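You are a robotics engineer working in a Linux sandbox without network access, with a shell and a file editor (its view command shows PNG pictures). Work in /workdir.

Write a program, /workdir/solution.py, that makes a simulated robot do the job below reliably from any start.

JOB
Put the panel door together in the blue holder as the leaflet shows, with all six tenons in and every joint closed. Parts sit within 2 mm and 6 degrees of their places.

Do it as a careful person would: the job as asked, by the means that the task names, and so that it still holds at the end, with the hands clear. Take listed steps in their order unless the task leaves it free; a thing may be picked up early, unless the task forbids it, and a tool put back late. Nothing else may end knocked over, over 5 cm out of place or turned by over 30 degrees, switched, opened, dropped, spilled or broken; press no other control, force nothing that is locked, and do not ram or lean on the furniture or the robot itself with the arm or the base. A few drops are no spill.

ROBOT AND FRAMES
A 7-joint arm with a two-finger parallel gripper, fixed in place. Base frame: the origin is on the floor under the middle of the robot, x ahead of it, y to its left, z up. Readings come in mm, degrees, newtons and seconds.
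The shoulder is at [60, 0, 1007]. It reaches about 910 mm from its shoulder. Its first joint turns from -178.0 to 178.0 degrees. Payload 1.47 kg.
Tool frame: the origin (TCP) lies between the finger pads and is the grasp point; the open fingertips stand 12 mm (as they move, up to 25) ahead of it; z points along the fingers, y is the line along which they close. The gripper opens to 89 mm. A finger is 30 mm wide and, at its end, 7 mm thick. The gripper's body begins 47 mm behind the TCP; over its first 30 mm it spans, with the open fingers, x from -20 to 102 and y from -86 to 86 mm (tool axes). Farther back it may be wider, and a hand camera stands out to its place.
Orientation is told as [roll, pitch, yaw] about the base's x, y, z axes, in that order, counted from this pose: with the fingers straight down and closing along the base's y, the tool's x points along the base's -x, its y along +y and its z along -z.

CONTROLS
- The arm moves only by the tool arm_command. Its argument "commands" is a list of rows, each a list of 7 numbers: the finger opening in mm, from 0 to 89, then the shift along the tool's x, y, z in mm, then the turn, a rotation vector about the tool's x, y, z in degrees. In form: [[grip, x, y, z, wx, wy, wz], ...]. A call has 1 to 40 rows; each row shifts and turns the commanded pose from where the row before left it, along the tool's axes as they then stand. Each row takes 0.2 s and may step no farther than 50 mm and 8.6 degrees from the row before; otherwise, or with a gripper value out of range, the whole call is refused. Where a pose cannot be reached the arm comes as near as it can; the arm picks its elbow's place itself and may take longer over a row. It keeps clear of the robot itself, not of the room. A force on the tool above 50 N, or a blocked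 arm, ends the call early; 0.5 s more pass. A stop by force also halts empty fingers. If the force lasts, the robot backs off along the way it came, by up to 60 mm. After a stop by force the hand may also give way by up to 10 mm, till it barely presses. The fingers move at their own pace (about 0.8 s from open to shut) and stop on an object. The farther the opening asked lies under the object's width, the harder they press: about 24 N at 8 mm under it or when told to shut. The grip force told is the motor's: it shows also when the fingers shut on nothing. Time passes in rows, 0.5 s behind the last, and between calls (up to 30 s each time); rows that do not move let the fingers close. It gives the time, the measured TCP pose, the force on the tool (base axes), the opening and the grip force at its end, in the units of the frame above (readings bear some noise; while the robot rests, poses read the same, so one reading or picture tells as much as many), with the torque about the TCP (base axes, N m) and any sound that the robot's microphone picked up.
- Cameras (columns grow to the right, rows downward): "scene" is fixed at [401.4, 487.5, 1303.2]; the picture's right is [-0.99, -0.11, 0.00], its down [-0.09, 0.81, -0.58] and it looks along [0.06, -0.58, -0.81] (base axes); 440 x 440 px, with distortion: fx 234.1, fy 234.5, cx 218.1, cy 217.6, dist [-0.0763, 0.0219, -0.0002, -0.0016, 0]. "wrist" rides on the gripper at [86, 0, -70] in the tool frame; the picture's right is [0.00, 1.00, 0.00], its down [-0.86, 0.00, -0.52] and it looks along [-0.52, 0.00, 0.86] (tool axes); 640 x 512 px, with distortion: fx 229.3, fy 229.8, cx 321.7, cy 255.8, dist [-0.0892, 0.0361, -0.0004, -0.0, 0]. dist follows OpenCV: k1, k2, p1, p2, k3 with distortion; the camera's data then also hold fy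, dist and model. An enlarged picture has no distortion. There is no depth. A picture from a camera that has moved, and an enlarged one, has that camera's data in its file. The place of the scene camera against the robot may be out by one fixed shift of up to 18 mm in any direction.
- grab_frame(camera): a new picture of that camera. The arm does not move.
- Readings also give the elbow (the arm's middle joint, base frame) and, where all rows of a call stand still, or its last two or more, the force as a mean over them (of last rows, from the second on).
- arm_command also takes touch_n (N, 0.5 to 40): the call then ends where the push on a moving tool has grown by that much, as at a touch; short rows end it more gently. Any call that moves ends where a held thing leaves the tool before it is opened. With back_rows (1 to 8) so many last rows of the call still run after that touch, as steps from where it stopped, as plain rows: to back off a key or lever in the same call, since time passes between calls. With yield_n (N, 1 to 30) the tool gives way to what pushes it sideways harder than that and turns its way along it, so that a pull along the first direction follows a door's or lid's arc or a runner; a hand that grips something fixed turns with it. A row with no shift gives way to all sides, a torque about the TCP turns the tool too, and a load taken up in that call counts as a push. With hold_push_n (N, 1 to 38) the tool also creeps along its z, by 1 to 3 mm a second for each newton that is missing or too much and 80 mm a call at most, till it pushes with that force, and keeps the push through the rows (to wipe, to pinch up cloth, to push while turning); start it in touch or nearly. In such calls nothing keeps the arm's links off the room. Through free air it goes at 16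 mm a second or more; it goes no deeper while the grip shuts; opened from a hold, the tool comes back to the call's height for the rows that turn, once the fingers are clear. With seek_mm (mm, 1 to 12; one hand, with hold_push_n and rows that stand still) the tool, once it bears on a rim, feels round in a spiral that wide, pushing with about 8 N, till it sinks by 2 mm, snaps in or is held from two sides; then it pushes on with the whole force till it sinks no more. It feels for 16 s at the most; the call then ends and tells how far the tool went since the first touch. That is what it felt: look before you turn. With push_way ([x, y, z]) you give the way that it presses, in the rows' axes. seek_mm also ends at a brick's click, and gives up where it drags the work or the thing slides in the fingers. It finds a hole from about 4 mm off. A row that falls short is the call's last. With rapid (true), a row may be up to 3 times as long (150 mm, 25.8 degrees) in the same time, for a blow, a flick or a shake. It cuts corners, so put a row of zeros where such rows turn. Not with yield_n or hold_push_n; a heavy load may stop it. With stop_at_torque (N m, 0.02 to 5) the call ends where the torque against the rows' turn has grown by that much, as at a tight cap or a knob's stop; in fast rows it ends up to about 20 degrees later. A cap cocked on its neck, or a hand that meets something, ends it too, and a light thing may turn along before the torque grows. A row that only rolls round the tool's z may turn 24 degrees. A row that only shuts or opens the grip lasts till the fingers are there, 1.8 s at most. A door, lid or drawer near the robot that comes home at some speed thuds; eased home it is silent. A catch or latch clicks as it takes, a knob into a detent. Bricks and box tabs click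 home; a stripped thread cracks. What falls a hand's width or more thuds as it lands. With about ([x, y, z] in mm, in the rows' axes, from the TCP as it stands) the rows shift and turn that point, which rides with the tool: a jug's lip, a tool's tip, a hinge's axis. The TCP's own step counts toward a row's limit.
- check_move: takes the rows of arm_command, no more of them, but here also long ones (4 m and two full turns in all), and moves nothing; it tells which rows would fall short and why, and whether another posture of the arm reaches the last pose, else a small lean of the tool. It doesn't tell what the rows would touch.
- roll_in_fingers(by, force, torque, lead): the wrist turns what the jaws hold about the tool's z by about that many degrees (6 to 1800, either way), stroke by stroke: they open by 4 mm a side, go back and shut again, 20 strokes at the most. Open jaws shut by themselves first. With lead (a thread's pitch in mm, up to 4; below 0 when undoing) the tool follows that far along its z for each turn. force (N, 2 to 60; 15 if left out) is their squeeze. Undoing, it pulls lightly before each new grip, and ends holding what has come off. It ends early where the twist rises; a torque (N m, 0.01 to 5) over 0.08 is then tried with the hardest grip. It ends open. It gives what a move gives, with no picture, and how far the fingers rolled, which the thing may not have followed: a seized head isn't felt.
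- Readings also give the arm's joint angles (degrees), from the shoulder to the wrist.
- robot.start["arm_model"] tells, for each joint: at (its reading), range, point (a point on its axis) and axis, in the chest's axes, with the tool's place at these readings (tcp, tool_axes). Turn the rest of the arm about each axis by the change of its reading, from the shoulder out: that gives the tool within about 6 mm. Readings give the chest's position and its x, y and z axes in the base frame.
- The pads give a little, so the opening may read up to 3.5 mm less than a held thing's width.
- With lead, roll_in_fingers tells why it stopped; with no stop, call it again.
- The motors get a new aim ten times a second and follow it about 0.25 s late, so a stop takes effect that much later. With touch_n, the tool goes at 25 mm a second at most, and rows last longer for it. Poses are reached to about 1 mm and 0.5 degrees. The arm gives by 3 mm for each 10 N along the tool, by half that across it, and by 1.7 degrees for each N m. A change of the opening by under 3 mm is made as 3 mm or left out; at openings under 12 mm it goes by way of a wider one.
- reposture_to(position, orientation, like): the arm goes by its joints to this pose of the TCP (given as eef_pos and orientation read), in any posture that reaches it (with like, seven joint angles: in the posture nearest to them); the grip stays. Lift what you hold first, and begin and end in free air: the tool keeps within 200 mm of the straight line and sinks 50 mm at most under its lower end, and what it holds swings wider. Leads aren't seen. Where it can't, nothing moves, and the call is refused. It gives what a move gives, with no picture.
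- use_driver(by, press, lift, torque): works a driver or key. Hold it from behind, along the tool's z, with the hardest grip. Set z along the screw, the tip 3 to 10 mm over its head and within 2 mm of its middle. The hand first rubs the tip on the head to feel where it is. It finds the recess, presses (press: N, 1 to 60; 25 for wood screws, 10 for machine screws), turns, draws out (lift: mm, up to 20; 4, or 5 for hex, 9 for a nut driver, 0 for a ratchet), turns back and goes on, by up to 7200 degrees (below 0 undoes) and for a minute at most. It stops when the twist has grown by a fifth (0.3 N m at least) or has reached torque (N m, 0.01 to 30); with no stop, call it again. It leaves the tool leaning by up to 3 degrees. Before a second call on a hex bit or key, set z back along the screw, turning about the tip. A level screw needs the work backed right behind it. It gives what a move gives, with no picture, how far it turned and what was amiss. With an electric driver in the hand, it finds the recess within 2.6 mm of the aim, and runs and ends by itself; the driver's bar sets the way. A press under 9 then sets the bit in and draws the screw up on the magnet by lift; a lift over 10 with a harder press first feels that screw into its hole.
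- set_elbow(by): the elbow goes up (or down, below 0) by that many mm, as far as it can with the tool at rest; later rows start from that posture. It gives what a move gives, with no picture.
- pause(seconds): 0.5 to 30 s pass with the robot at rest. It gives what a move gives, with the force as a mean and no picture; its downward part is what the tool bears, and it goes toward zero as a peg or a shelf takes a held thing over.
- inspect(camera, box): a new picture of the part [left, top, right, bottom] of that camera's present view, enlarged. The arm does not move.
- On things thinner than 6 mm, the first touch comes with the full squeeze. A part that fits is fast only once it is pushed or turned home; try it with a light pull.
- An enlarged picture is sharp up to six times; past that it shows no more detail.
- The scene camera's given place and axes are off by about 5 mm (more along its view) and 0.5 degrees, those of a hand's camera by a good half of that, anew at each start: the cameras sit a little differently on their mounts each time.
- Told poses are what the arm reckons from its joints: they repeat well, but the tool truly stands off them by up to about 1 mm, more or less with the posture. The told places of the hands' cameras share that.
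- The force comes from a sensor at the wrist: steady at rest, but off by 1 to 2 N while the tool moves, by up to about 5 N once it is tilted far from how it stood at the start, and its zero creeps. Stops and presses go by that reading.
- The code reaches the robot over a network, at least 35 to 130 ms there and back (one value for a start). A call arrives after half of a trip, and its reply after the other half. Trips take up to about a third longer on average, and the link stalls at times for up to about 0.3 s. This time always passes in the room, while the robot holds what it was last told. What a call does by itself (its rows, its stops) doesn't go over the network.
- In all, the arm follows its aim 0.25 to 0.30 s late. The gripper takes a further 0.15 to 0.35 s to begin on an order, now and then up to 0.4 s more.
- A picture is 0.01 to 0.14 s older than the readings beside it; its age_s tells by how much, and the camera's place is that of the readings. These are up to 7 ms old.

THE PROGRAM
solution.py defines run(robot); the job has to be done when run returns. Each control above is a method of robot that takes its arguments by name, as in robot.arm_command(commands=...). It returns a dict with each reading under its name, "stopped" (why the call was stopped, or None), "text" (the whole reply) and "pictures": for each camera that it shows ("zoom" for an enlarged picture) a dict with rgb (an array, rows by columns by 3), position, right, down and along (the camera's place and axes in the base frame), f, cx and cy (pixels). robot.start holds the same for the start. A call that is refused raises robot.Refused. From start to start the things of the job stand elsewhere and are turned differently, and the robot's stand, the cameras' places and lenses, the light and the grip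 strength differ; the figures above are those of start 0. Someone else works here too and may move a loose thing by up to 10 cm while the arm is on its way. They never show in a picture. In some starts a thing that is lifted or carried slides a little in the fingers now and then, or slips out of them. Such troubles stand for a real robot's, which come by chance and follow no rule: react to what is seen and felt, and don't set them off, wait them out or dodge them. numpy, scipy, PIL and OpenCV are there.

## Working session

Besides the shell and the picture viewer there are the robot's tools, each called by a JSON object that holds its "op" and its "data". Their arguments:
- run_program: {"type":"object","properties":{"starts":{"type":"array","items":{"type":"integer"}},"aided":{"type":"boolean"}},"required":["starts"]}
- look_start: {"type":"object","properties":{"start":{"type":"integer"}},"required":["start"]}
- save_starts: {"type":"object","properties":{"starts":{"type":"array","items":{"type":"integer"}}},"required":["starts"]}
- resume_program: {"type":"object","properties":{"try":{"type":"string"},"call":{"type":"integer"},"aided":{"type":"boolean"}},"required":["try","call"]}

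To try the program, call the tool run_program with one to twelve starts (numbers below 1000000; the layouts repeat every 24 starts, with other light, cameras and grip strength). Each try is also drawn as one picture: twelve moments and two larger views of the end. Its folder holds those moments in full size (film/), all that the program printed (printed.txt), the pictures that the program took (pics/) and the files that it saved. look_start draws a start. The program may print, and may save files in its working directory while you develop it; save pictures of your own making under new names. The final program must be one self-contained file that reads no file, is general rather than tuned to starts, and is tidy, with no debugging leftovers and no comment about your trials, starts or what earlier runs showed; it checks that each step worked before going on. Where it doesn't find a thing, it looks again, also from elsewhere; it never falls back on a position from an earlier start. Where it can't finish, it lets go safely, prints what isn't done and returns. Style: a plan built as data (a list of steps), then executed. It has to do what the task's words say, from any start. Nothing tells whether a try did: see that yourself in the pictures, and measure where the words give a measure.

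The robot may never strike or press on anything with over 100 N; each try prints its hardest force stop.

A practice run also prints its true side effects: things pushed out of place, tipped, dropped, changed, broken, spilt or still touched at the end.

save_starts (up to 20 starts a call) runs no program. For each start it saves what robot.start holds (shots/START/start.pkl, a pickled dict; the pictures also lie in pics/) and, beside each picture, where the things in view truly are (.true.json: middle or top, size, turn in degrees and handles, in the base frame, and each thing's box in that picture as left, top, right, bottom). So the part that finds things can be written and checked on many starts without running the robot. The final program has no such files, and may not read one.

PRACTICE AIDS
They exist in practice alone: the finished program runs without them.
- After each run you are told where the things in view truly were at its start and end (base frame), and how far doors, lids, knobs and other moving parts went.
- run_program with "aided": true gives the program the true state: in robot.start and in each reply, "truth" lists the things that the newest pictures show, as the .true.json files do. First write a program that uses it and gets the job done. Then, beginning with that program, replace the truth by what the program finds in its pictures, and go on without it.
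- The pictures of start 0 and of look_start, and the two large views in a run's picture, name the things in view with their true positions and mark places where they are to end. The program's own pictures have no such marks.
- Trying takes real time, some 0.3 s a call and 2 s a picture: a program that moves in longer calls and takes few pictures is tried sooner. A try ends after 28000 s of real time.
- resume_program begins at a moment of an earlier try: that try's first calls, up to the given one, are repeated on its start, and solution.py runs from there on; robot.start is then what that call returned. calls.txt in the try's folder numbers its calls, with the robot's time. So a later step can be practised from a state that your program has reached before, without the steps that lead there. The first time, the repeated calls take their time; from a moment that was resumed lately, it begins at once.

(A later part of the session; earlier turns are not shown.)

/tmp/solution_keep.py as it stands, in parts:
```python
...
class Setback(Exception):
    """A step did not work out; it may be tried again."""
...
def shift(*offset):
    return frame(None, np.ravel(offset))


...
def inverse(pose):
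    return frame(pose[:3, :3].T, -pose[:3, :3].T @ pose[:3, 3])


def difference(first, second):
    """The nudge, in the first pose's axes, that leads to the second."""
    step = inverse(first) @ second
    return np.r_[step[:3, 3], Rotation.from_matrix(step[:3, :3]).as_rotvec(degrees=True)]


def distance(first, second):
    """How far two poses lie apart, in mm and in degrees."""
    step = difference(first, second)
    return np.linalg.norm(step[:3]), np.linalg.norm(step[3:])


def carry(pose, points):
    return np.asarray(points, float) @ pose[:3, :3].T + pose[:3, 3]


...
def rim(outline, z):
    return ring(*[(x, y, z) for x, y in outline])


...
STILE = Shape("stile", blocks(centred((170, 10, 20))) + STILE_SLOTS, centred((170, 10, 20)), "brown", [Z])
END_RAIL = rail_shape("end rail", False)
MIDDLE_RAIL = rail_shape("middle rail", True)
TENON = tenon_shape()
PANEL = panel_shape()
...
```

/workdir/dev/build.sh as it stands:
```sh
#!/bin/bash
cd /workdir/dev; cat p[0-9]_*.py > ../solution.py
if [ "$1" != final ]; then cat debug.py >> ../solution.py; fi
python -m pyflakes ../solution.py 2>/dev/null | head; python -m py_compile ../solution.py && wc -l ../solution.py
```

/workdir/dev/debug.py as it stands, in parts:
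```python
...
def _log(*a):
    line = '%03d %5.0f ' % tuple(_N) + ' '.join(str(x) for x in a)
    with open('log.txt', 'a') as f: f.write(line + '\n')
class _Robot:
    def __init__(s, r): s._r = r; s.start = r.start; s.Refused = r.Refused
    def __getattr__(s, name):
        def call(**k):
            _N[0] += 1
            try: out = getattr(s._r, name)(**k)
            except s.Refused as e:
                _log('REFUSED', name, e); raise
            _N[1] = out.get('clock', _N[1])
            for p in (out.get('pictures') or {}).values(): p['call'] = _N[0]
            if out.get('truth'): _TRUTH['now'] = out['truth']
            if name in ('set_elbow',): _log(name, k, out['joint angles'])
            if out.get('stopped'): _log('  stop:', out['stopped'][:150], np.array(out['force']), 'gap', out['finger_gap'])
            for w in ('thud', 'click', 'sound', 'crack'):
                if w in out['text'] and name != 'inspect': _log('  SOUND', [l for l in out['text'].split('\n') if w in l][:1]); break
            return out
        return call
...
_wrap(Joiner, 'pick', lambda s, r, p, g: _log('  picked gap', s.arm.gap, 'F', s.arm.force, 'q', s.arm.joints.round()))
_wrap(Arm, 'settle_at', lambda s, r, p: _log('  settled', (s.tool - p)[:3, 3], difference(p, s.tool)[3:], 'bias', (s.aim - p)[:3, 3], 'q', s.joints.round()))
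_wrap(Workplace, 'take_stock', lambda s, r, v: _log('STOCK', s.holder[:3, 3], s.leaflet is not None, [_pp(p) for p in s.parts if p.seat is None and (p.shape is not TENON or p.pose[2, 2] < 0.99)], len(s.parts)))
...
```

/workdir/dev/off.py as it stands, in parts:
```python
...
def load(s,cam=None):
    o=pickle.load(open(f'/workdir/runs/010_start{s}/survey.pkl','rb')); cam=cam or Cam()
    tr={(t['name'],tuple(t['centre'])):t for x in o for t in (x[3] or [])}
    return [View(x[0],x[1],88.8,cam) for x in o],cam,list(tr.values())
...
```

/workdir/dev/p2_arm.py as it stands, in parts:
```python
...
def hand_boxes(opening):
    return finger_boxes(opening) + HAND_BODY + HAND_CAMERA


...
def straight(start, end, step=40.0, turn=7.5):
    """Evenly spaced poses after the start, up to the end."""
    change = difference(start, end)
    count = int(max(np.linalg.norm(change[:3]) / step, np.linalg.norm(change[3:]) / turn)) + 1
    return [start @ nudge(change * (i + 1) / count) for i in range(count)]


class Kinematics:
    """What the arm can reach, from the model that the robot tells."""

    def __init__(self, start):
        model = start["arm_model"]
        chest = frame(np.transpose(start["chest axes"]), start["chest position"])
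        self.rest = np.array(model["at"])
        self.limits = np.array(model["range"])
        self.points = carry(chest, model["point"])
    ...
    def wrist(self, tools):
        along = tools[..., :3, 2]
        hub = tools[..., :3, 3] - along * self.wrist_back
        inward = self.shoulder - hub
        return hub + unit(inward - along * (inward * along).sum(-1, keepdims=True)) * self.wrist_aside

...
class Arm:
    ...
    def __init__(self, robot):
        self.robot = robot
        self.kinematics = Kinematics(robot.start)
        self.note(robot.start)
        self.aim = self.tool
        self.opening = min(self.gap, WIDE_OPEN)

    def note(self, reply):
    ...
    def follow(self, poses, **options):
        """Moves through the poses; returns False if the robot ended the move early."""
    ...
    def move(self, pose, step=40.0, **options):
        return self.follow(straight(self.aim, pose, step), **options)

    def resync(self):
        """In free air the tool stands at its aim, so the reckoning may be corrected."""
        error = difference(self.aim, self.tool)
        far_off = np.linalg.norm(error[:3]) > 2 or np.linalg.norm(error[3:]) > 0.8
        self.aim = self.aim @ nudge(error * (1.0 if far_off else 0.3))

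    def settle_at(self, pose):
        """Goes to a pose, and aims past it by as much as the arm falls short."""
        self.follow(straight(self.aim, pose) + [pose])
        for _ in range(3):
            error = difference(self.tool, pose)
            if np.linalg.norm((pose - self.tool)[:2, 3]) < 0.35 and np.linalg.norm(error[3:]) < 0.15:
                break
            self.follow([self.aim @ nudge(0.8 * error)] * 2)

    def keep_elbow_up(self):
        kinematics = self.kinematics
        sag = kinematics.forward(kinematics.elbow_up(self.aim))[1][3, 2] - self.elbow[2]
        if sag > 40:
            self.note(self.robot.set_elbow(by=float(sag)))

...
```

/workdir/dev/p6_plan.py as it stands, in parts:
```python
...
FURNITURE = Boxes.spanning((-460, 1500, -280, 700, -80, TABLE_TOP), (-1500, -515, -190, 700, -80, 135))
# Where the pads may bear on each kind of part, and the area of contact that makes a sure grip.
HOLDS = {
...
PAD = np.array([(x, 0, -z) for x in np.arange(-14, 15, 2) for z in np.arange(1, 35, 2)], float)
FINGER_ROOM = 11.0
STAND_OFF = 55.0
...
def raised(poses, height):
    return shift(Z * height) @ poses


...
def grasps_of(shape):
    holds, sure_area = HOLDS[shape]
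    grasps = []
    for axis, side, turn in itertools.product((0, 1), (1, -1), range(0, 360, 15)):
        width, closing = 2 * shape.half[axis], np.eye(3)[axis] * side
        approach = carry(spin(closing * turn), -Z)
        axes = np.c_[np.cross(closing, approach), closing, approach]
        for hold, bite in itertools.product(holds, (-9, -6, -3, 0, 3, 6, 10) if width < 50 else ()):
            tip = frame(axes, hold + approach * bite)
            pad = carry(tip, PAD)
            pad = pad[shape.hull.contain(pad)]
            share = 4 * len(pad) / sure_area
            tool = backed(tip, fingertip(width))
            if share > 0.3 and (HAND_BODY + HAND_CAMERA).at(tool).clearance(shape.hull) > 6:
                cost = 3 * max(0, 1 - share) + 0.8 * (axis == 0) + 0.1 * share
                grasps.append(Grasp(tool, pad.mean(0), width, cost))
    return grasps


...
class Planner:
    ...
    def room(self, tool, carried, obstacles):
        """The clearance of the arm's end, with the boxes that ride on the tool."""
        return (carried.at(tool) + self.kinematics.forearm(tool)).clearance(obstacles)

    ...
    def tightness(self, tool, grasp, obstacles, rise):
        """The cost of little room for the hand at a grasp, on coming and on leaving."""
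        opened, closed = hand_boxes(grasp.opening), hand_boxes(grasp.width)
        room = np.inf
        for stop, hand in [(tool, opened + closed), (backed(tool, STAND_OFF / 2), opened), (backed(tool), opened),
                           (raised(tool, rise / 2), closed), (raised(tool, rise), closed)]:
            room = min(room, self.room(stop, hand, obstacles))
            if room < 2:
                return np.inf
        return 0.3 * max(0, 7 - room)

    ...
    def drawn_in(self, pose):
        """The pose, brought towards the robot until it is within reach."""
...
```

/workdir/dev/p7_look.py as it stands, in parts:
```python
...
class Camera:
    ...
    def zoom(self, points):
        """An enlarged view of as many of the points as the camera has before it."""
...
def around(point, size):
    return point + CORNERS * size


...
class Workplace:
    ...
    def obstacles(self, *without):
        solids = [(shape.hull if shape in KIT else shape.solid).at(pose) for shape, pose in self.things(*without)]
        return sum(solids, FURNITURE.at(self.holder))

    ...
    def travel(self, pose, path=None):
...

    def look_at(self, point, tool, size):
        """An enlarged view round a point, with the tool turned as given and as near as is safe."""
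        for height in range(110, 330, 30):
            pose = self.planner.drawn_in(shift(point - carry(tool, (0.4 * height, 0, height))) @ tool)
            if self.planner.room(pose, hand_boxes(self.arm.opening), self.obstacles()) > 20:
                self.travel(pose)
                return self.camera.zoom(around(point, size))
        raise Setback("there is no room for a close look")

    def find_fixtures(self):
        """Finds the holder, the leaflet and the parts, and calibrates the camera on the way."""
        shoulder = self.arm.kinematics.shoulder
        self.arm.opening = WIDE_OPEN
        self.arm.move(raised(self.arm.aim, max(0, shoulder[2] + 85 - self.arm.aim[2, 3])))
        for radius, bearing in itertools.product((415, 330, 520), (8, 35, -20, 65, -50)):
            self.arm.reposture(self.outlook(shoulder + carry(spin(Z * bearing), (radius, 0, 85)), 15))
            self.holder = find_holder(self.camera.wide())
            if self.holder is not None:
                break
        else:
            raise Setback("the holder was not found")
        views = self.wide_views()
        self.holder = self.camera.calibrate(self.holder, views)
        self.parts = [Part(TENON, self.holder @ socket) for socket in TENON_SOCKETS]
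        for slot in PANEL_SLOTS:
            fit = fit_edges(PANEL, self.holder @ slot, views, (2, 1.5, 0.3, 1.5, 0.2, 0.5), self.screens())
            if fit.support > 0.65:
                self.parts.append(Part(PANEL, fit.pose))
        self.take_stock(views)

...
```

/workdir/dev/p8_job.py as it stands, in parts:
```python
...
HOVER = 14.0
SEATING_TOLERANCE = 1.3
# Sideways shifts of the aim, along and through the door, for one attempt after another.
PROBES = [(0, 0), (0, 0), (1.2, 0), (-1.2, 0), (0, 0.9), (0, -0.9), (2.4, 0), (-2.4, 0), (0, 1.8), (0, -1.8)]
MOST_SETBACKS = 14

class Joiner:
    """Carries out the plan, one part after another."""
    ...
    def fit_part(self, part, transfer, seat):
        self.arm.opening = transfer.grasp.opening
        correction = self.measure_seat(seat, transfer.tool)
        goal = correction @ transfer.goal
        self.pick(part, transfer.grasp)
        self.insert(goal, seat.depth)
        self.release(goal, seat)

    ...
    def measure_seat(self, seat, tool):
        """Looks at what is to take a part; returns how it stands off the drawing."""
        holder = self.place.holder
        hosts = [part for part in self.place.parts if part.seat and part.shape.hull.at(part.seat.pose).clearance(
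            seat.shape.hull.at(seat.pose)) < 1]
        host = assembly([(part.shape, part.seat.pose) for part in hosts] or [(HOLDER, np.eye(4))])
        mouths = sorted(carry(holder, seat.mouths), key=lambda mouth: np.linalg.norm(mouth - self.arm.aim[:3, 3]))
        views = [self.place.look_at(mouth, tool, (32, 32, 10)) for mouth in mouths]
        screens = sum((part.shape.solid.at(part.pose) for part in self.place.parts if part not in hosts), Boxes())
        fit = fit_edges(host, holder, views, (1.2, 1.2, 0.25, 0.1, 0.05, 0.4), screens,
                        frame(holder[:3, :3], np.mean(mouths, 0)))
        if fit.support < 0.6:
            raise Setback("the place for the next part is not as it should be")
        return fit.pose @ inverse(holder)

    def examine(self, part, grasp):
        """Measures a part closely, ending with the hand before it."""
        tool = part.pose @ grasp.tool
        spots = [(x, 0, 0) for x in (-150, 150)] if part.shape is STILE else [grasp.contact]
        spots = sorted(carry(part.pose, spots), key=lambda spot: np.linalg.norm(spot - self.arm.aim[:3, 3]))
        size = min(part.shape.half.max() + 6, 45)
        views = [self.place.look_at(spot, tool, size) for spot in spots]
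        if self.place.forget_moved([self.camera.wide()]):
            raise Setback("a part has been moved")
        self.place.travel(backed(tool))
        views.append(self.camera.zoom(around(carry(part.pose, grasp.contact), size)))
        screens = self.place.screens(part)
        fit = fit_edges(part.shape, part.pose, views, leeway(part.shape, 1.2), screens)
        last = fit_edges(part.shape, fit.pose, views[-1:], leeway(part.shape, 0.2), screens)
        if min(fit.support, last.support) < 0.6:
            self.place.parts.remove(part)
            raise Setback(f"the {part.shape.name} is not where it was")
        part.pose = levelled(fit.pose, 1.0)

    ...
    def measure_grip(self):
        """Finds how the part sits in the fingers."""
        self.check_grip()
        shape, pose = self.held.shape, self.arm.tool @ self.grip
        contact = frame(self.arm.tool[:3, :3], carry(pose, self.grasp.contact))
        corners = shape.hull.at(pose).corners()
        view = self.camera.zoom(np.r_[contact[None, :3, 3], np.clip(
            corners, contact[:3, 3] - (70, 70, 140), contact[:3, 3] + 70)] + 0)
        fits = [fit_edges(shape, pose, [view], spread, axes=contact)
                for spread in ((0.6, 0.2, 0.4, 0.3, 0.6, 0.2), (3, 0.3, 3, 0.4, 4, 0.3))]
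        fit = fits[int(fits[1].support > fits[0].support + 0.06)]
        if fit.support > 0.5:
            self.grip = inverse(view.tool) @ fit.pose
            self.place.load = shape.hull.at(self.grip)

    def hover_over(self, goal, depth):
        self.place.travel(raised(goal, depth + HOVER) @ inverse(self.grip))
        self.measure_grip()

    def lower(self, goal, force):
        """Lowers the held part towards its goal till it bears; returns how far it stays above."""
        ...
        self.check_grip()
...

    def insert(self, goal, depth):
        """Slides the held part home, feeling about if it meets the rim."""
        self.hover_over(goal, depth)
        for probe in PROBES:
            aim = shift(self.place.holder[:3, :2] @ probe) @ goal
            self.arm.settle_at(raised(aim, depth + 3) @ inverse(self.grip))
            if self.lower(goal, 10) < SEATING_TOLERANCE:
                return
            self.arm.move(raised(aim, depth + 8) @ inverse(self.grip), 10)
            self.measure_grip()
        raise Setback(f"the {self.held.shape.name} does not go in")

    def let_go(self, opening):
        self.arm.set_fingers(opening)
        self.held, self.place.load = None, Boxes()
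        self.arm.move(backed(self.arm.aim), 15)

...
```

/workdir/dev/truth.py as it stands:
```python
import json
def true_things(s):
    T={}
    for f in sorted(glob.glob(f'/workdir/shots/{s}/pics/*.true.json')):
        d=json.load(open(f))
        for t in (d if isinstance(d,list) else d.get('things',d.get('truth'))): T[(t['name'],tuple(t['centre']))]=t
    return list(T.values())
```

View /tmp/a.png

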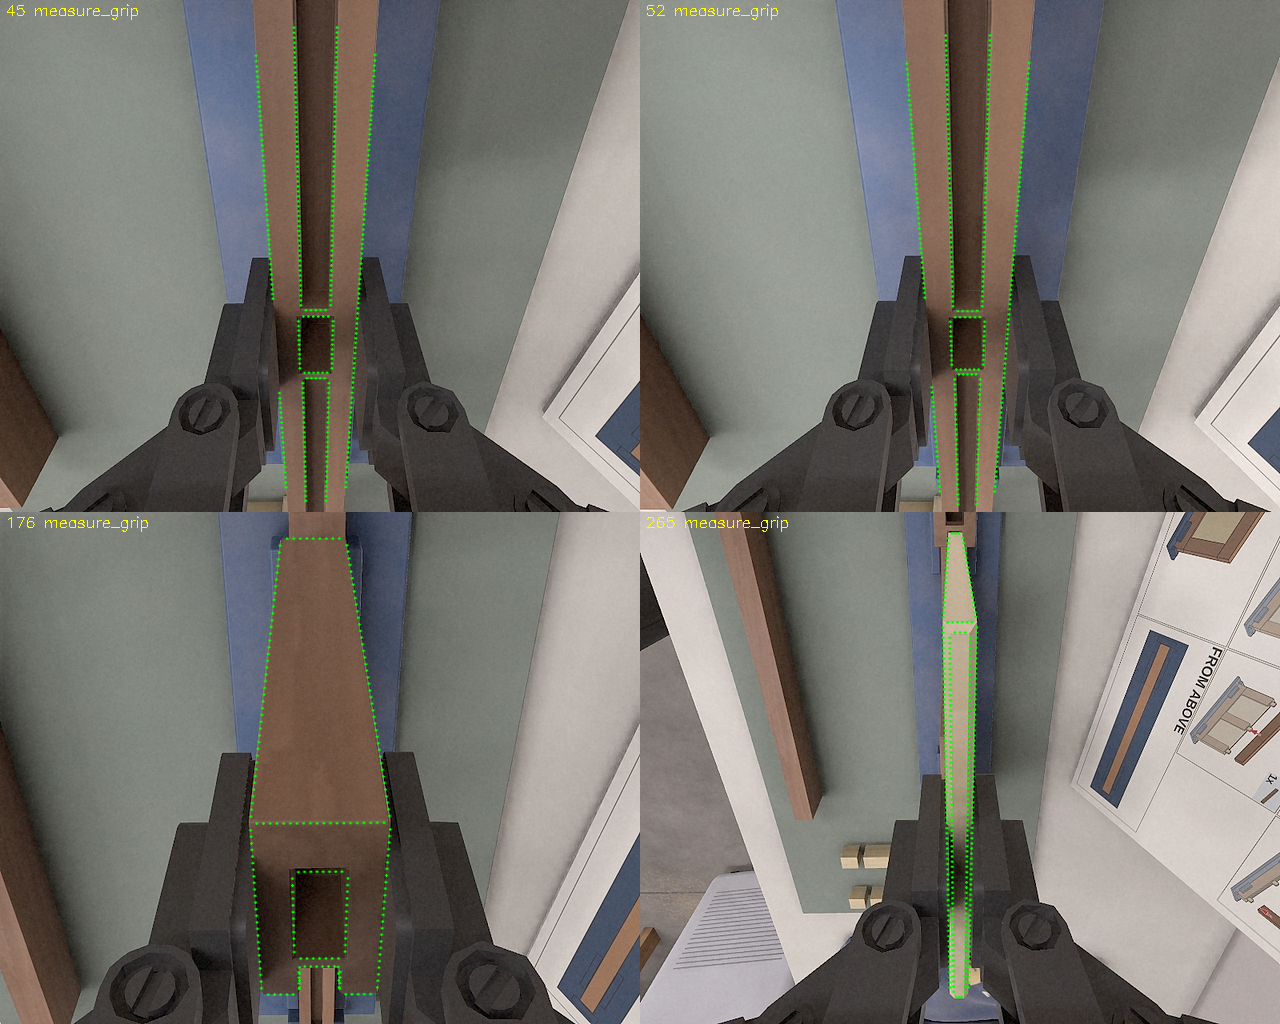

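```bash
cd /workdir/dev; python - <<'EOF'
def sub(fn,*pairs):
    s=open(fn).read()
    for a,b in pairs:
        assert s.count(a)==1,(fn,a,s.count(a))
        s=s.replace(a,b)
    open(fn,'w').write(s)
def between(fn,a,b):
    s=open(fn).read(); i=s.index(a); return s[i:s.index(b,i)]
open('ed.py','w').write('''def sub(fn,*pairs):
    s=open(fn).read()
    for a,b in pairs:
        assert s.count(a)==1,(fn,a,s.count(a))
        s=s.replace(a,b)
    open(fn,'w').write(s)
def between(fn,a,b):
    s=open(fn).read(); i=s.index(a); return s[i:s.index(b,i) if b else None]
def swap(fn,a,b,new): sub(fn,(between(fn,a,b),new))
''')
sub('p2_arm.py',
("""                self.aim = self.tool
                return False
""","""                self.aim = nearest_on(leg, self.tool)
                return False
"""),
("class Kinematics:",'''def nearest_on(path, pose):
    """The pose on the path that is nearest to a given one, or that one if it lies well off the path."""
    fine = [path[0]] + [stop for pair in zip(path, path[1:]) for stop in straight(*pair, 0.5, 0.2)]
    best = min(fine, key=lambda stop: np.abs((stop - pose) * (200, 200, 200, 1)).sum())
    return best if np.all(np.less(distance(best, pose), (4, 1.5))) else pose


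class Kinematics:'''),
(between('p2_arm.py',"    def settle_at(","    def keep_elbow_up"),'''    def settle_at(self, pose, points):
        """Goes to a pose, and tries again while the joints' coarse steps leave these points aside."""
        for _ in range(4):
            self.follow(straight(self.aim, pose) + [pose])
            aside = carry(self.tool @ inverse(pose), points) - points
            if np.linalg.norm(aside[:, :2], axis=1).max() < 0.6:
                break
            self.resync()

'''))
sub('p6_plan.py',("if share > 0.3 and","if share > 0.6 and"),("if room < 2:","if room < 1.5:"))
sub('p7_look.py',
(between('p7_look.py',"    def look_at(","    def find_fixtures"),'''    def look_at(self, point, tool, size, height=110):
        """An enlarged view round a point, with the tool turned as given and as near as is safe."""
        for extra in range(0, 240, 20):
            pose = self.planner.drawn_in(shift(point - carry(tool, (0.4 * extra, 0, height + extra))) @ tool)
            if self.planner.room(pose, hand_boxes(self.arm.opening), self.obstacles()) > 15:
                self.travel(pose)
                return self.camera.zoom(around(point, size))
        raise Setback("there is no room for a close look")

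'''))
sub('p8_job.py',
("        views = [self.place.look_at(mouth, tool, (32, 32, 10)) for mouth in mouths]\n",
"""        # Seen from as far as the held part's end will be, errors of the camera's mount cancel out.
        height = np.linalg.norm(raised(tool, seat.depth + HOVER)[:3, 3] - np.mean(mouths, 0))
        views = [self.place.look_at(mouth, tool, (28, 28, 10), height) for mouth in mouths]
"""),
("        views = [self.place.look_at(spot, tool, size) for spot in spots]\n","        views = [self.place.look_at(spot, tool, size, 90) for spot in spots]\n"),
("self.insert(goal, seat.depth)","self.insert(goal, seat)"),
("SEATING_TOLERANCE = 1.3","SEATING_TOLERANCE = 2.0"),
("contact[:3, 3] + 70)] + 0)","contact[:3, 3] + 70)])"),
(between('p8_job.py',"    def insert(","    def let_go"),'''    def insert(self, goal, seat):
        """Slides the held part home, feeling about if it meets the rim."""
        self.hover_over(goal, seat.depth)
        for probe in PROBES:
            aim = shift(self.place.holder[:3, :2] @ probe) @ goal
            self.arm.settle_at(raised(aim, seat.depth + 3) @ inverse(self.grip), carry(self.place.holder, seat.mouths))
            if self.lower(goal, 12) < SEATING_TOLERANCE:
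                return
            self.arm.move(raised(aim, seat.depth + 8) @ inverse(self.grip), 10)
            self.arm.resync()
            self.measure_grip()
        raise Setback(f"the {self.held.shape.name} does not go in")

'''),("MOST_SETBACKS = 14","MOST_SETBACKS = 6"))
sub('debug.py',
("lambda s, r, p: _log('  settled', (s.tool - p)[:3, 3], difference(p, s.tool)[3:], 'bias', (s.aim - p)[:3, 3], 'q', s.joints.round())","lambda s, r, p, m: _log('  settled', (s.tool - p)[:3, 3], difference(p, s.tool)[3:])"),
("if out.get('truth'): _TRUTH['now'] = out['truth']","if out.get('truth'): _watch(out)"),
("out['stopped'][:150]","out['stopped'][:150].replace('the force on the tool changed by as much as was asked; the commanded pose now lies on the row\\'s line, as far along as the tool got', 'touch')"),
("class _Robot:",'''_SEEN = []; _JOB = []
def _watch(out):
    held = _JOB and _JOB[0].held
    for t in out['truth']:
        c = np.array(t['centre'], float)
        if not any(w in t['name'] for w in ('rail', 'stile', 'tenon', 'panel', 'leaflet', 'holder', 'board')): continue
        if held and held.shape.name in t['name'] and np.linalg.norm(c - (_JOB[0].arm.tool @ _JOB[0].grip)[:3, 3]) < 4: continue
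        if not any(n == t['name'] and np.linalg.norm(c - p) < 2.5 for n, p in _SEEN):
            _SEEN.append((t['name'], c))
            if _N[0] > 20: _log('TRUTH', t['name'], c, {k: v for k, v in t.items() if 'turn' in k or 'tilt' in k or 'yaw' in k})
_ji = Joiner.__init__
def _jinit(s, r): _ji(s, r); _JOB.append(s)
Joiner.__init__ = _jinit
class _Robot:'''),
("def __init__(s, r): s._r = r; s.start = r.start; s.Refused = r.Refused","def __init__(s, r):\n        s._r = r; s.start = r.start; s.Refused = r.Refused\n        if r.start.get('truth'): _watch(r.start)"))
EOF
./build.sh; cat t8.py; python -c "
import json,glob
print(json.load(open(sorted(glob.glob('/workdir/shots/12/pics/*wrist.true.json'))[0])))" | cut -c1-900
```

```text
1611 ../solution.py
exec(open('/workdir/dev/off.py').read()); exec(open('truth.py').read())
M=pickle.load(open('mounts2.pkl','rb'))
class R:
    class Refused(Exception): pass
def tpose(t,s):
    c=t['centre']; n=t['name']
    if 'stile' in n: return STILE,shift(c)@spin(Z*t['yaw'])@spin(X*t['tilt'])
    if 'tenon' in n: return TENON,shift(c)@spin(Z*t['yaw'])
    if 'panel' in n: return PANEL,shift(c)@spin(Z*t['yaw'])@spin(X*2.4)
    sh=END_RAIL if 'end' in n else MIDDLE_RAIL
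    if t['tilt']<5: return sh,shift(c[0],c[1],t['foot_top_z'][0]+62.5)@spin(Z*t['yaw'])
    if c[2]==750: return sh,shift(c)@spin(Z*t['yaw'])@spin(X*90)
    return sh,shift(c)@spin(Z*t['yaw'])@spin(Y*t['tilt'])
def desc(j,part,tr):
    k=j.arm.kinematics; a=part.pose@tr.grasp.tool; b=tr.tool
    qa,qb=k.elbow_up(a),k.elbow_up(b)
    bad=''.join('!IK' for q,p in ((qa,a),(qb,b)) if distance(k.forward(q)[0],p)[0]>1)
    return '%s w%d l%d/%d t%d/%d c%.1f%s'%(part.shape.name[:3],tr.grasp.width,lean_of(a)+.5,lean_of(b)+.5,k.twist(a),k.twist(b),tr.cost,bad)
for s in [int(a) for a in sys.argv[1:]] or range(24):
    r=R(); r.start=pickle.load(open(f'/workdir/shots/{s}/start.pkl','rb')); j=Joiner(r); W=j.place; T=true_things(s); t0=time.time()
    up=[t for t in T if 'stile' in t['name'] and t['tilt']>90][0]['centre']
    W.holder=shift(up[0]+170,up[1],759)@spin(Z*-90)
    W.leaflet=M[s][2] if s in M else W.holder@shift(-40,150,-19)
    W.parts=[Part(*tpose(t,s)) for t in T if any(k in t['name'] for k in ('stile','tenon','panel','rail'))]
    log=[]; j.arm.aim=W.stations()[0]; j.arm.gap=j.arm.opening=30
    def go(p,load):
        W.load=load; path=W.route_to(p)
        if path is None: log.append('NOROUTE')
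        j.arm.aim=p
    def move(part,tr,rise,seat):
        d=desc(j,part,tr)
        if tr.cost>1.2 or '!' in d or not seat: log.append(('' if seat else 'PARK ')+d)
        j.arm.gap=j.arm.opening=tr.grasp.opening
        t=part.pose@tr.grasp.tool; go(backed(t),Boxes()); W.parts.remove(part); j.arm.aim=raised(t,LIFT); j.arm.gap=tr.grasp.width; j.arm.opening=0
        go(raised(tr.tool,rise),part.shape.hull.at(inverse(tr.grasp.tool))); j.arm.aim=backed(tr.tool); W.parts.append(Part(part.shape,tr.goal,seat))
    j.fit_part=lambda part,tr,seat:move(part,tr,seat.depth+HOVER,seat)
    j.park=lambda part,tr:move(part,tr,HOVER,None)
    try:
        for it in range(20):
            seats=next(filter(None,map(j.open_seats,PLAN)),None)
            if not seats: break
            j.advance(seats)
        else: log.append('LOOP')
    except Setback as e: log.append('FAIL '+str(e))
    print(s,'%.0fs'%(time.time()-t0),' | '.join(log),flush=True)
{'time_s': 0.0, 'things': [{'name': 'door stile', 'centre': [510.0, 30.0, 769.0], 'size': [340.0, 20.0, 40.0], 'yaw': -90.0, 'tilt': 0, 'foot_top_z': [749.0, 789.0], 'box': [186, 234, 368, 255]}, {'name': 'door stile', 'centre': [435.0, 30.0, 769.0], 'size': [340.0, 20.0, 40.0], 'yaw': -90.0, 'tilt': 180, 'foot_top_z': [749.0, 789.0], 'box': [173, 197, 372, 217]}, {'name': 'end rail', 'centre': [518.0, 383.0, 811.0], 'size': [40.0, 20.0, 125.0], 'yaw': 99.0, 'tilt': 0, 'foot_top_z': [749.0, 874.0], 'box': [442, 236, 502, 285]}, {'name': 'middle rail', 'centre': [635.0, 270.0, 811.0], 'size': [40.0, 20.0, 125.0], 'yaw': -174.0, 'tilt': 0, 'foot_top_z': [749.0, 874.0], 'box': [384, 280, 413, 338]}, {'name': 'end rail', 'centre': [614.0, 410.0, 811.0], 'size': [40.0, 20.0, 125.0], 'yaw': -164.0, 'tilt': 0, 'foot_top_z': [749.0, 874.0], 'box':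 [446, 272, 490, 329]}, {'name': 'loose tenon', '
```

```bash
cd /workdir/dev; wc -l p*.py | tail -1; time python t8.py 0 1 5 6 7 8 12 18 20 2>&1 | cut -c1-420
```

```text
 1518 total
0 11s end w40 l45/45 t45/-19 c5.7 | PARK end w40 l15/15 t-2/0 c1.7 | mid w20 l30/30 t-59/83 c1.5 | pan w6 l45/45 t-66/88 c3.2 | pan w6 l30/30 t-71/77 c1.5 | ten w8 l0/0 t58/82 c1.7 | ten w8 l0/0 t55/-83 c1.7 | FAIL no tenon can be taken as it lies
1 14s mid w40 l30/30 t-20/-7 c2.3 | PARK end w20 l51/15 t-29/94 c2.2 | end w20 l60/30 t-93/-82 c4.1 | end w40 l15/15 t33/-19 c1.4 | pan w6 l45/45 t-66/88 c3.2 | pan w6 l30/30 t-71/77 c1.5 | ten w8 l0/0 t58/82 c1.7 | ten w8 l0/0 t55/-83 c1.7 | FAIL no tenon can be taken as it lies
5 7s FAIL no middle rail can be taken as it lies
6 4s mid w40 l30/30 t-20/-2 c2.3 | FAIL no end rail can be taken as it lies
7 4s FAIL no end rail can be taken as it lies
8 10s end w20 l30/30 t-19/96 c1.4 | mid w20 l30/30 t33/83 c1.4 | pan w6 l45/45 t-66/88 c3.2 | pan w6 l30/30 t-71/77 c1.5 | ten w8 l0/0 t58/82 c1.7 | ten w8 l0/0 t55/-83 c1.7 | FAIL no tenon can be taken as it lies
12 9s ten w8 l0/0 t48/86 c1.7 | ten w8 l0/0 t53/-77 c1.6 | ten w8 l0/0 t57/71 c1.6
18 7s end w20 l45/45 t-12/76 c3.0 | ten w8 l0/0 t60/-88 c1.7 | ten w8 l0/0 t62/77 c1.7 | ten w8 l0/0 t65/-74 c1.7
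20 6s mid w20 l45/45 t-28/84 c3.5 | ten w8 l0/0 t52/86 c1.7 | ten w8 l0/0 t53/-77 c1.6 | ten w8 l0/0 t57/71 c1.6
real	1m13.098s
user	1m12.554s
sys	0m0.544s
```

```bash
cd /workdir/dev; python - <<'EOF'
from ed import *
swap('p6_plan.py',"# Where the pads may bear","FINGER_ROOM",'''# Where the pads may bear on each kind of part; the least area of contact, and one that makes a sure grip.
HOLDS = {
    STILE: ([X * x for x in (0, 25, -25, 50, -50)], 250, 550),
    END_RAIL: ([Z * z for z in (46, -46, 34, -34, 20, -20)], 200, 700),
    MIDDLE_RAIL: ([Z * z for z in (46, -46, 34, -34, 20, -20)], 200, 700),
    PANEL: ([np.array([x, 0, z]) for x in (0, 30, -30) for z in (52, -52, 62, -62)], 250, 650),
    TENON: ([np.array([x, 0, z]) for x in (0, 4, -4) for z in (14, -14, 9, -9)], 140, 220),
}
PAD = np.array([(x, 0, -z) for x in np.arange(-14, 15, 2) for z in np.arange(3, 37, 2)], float)
''')
sub('p6_plan.py',("    holds, sure_area = HOLDS[shape]","    holds, least_area, sure_area = HOLDS[shape]"),("if share > 0.6 and","if 4 * len(pad) > least_area and"))
EOF
sed -i "s/return '%s w%d l%d\/%d t%d\/%d c%.1f%s'%(part.shape.name\[:3\],tr.grasp.width,/return '%s%s w%d l%d\/%d t%d\/%d c%.1f%s'%(part.shape.name[:3],tr.grasp.contact.round().astype(int)[::2],tr.grasp.width,/" t8.py
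(python t8.py 0 1 5 12 > /tmp/o1 2>&1 &  python t8.py 6 7 8 18 20 > /tmp/o2 2>&1; wait); cat /tmp/o1 /tmp/o2 | cut -c1-520
```

```text
0 26s end[ 0 52] w40 l45/45 t46/-20 c4.9 | PARK end[ 0 48] w40 l15/15 t-2/0 c1.7 | mid[-3 50] w20 l30/30 t-59/83 c1.5 | pan[21 58] w6 l45/45 t-66/88 c3.2 | pan[-4 57] w6 l30/30 t-71/77 c1.5 | ten[ 1 13] w8 l15/15 t54/83 c2.1 | ten[ 1 13] w8 l15/15 t55/70 c2.0 | ten[ 0 13] w8 l0/0 t58/-83 c1.5
1 28s mid[ 0 28] w40 l30/30 t-20/-7 c2.2 | PARK end[ -8 -37] w20 l51/15 t-29/94 c2.2 | end[-5 31] w20 l60/30 t-93/-82 c4.2 | end[ 0 29] w40 l15/15 t33/-19 c1.3 | pan[21 58] w6 l45/45 t-66/88 c3.2 | pan[-4 57] w6 l30/30 t-71/77 c1.5 | ten[ 1 13] w8 l15/15 t51/82 c2.0 | ten[ 1 13] w8 l15/15 t55/70 c2.0 | ten[ 0 13] w8 l0/0 t58/-83 c1.5
5 29s PARK mid[  0 -42] w40 l30/60 t-17/87 c7.7 | ten[-1 13] w8 l15/15 t48/81 c2.0 | ten[ 0 13] w8 l0/0 t48/-82 c1.5 | ten[ 0 13] w8 l0/0 t52/66 c1.5
12 27s ten[-1 13] w8 l15/15 t48/86 c2.1 | ten[ 0 13] w8 l0/0 t52/-77 c1.5 | ten[ 0 13] w8 l0/0 t57/71 c1.5
6 26s mid[ 0 28] w40 l30/30 t-20/-2 c2.2 | PARK end[  0 -36] w40 l45/45 t-23/-86 c6.8 | ten[-1 13] w8 l15/15 t48/87 c2.1 | ten[ 0 13] w8 l0/0 t56/-78 c1.5 | ten[ 0 13] w8 l0/0 t59/72 c1.5
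7 27s PARK end[  0 -50] w40 l45/45 t-38/-43 c6.9 | ten[-1 13] w8 l15/15 t51/82 c2.0 | ten[ 0 13] w8 l0/0 t52/-82 c1.5 | ten[ 0 13] w8 l0/0 t55/68 c1.5
8 25s end[-3 50] w20 l30/30 t-19/96 c1.5 | mid[-3 50] w20 l30/30 t33/83 c1.4 | pan[21 58] w6 l45/45 t-66/88 c3.2 | pan[-4 57] w6 l30/30 t-71/77 c1.5 | ten[ 1 13] w8 l15/15 t54/83 c2.1 | ten[ 1 13] w8 l15/15 t55/70 c2.0 | ten[ 0 13] w8 l0/0 t58/-83 c1.5
18 23s end[-8 31] w20 l45/45 t-12/76 c3.0 | ten[-1 13] w8 l15/15 t60/-87 c2.1 | ten[ 0 13] w8 l0/0 t61/77 c1.5 | ten[ 0 13] w8 l0/0 t64/-73 c1.5
20 23s mid[-13  -1] w20 l45/45 t-28/84 c3.6 | ten[-1 13] w8 l15/15 t52/86 c2.1 | ten[ 0 13] w8 l0/0 t53/-77 c1.5 | ten[ 0 13] w8 l0/0 t57/71 c1.5
```

```bash
cd /workdir/dev; ./build.sh
```

```text
1611 ../solution.py
```

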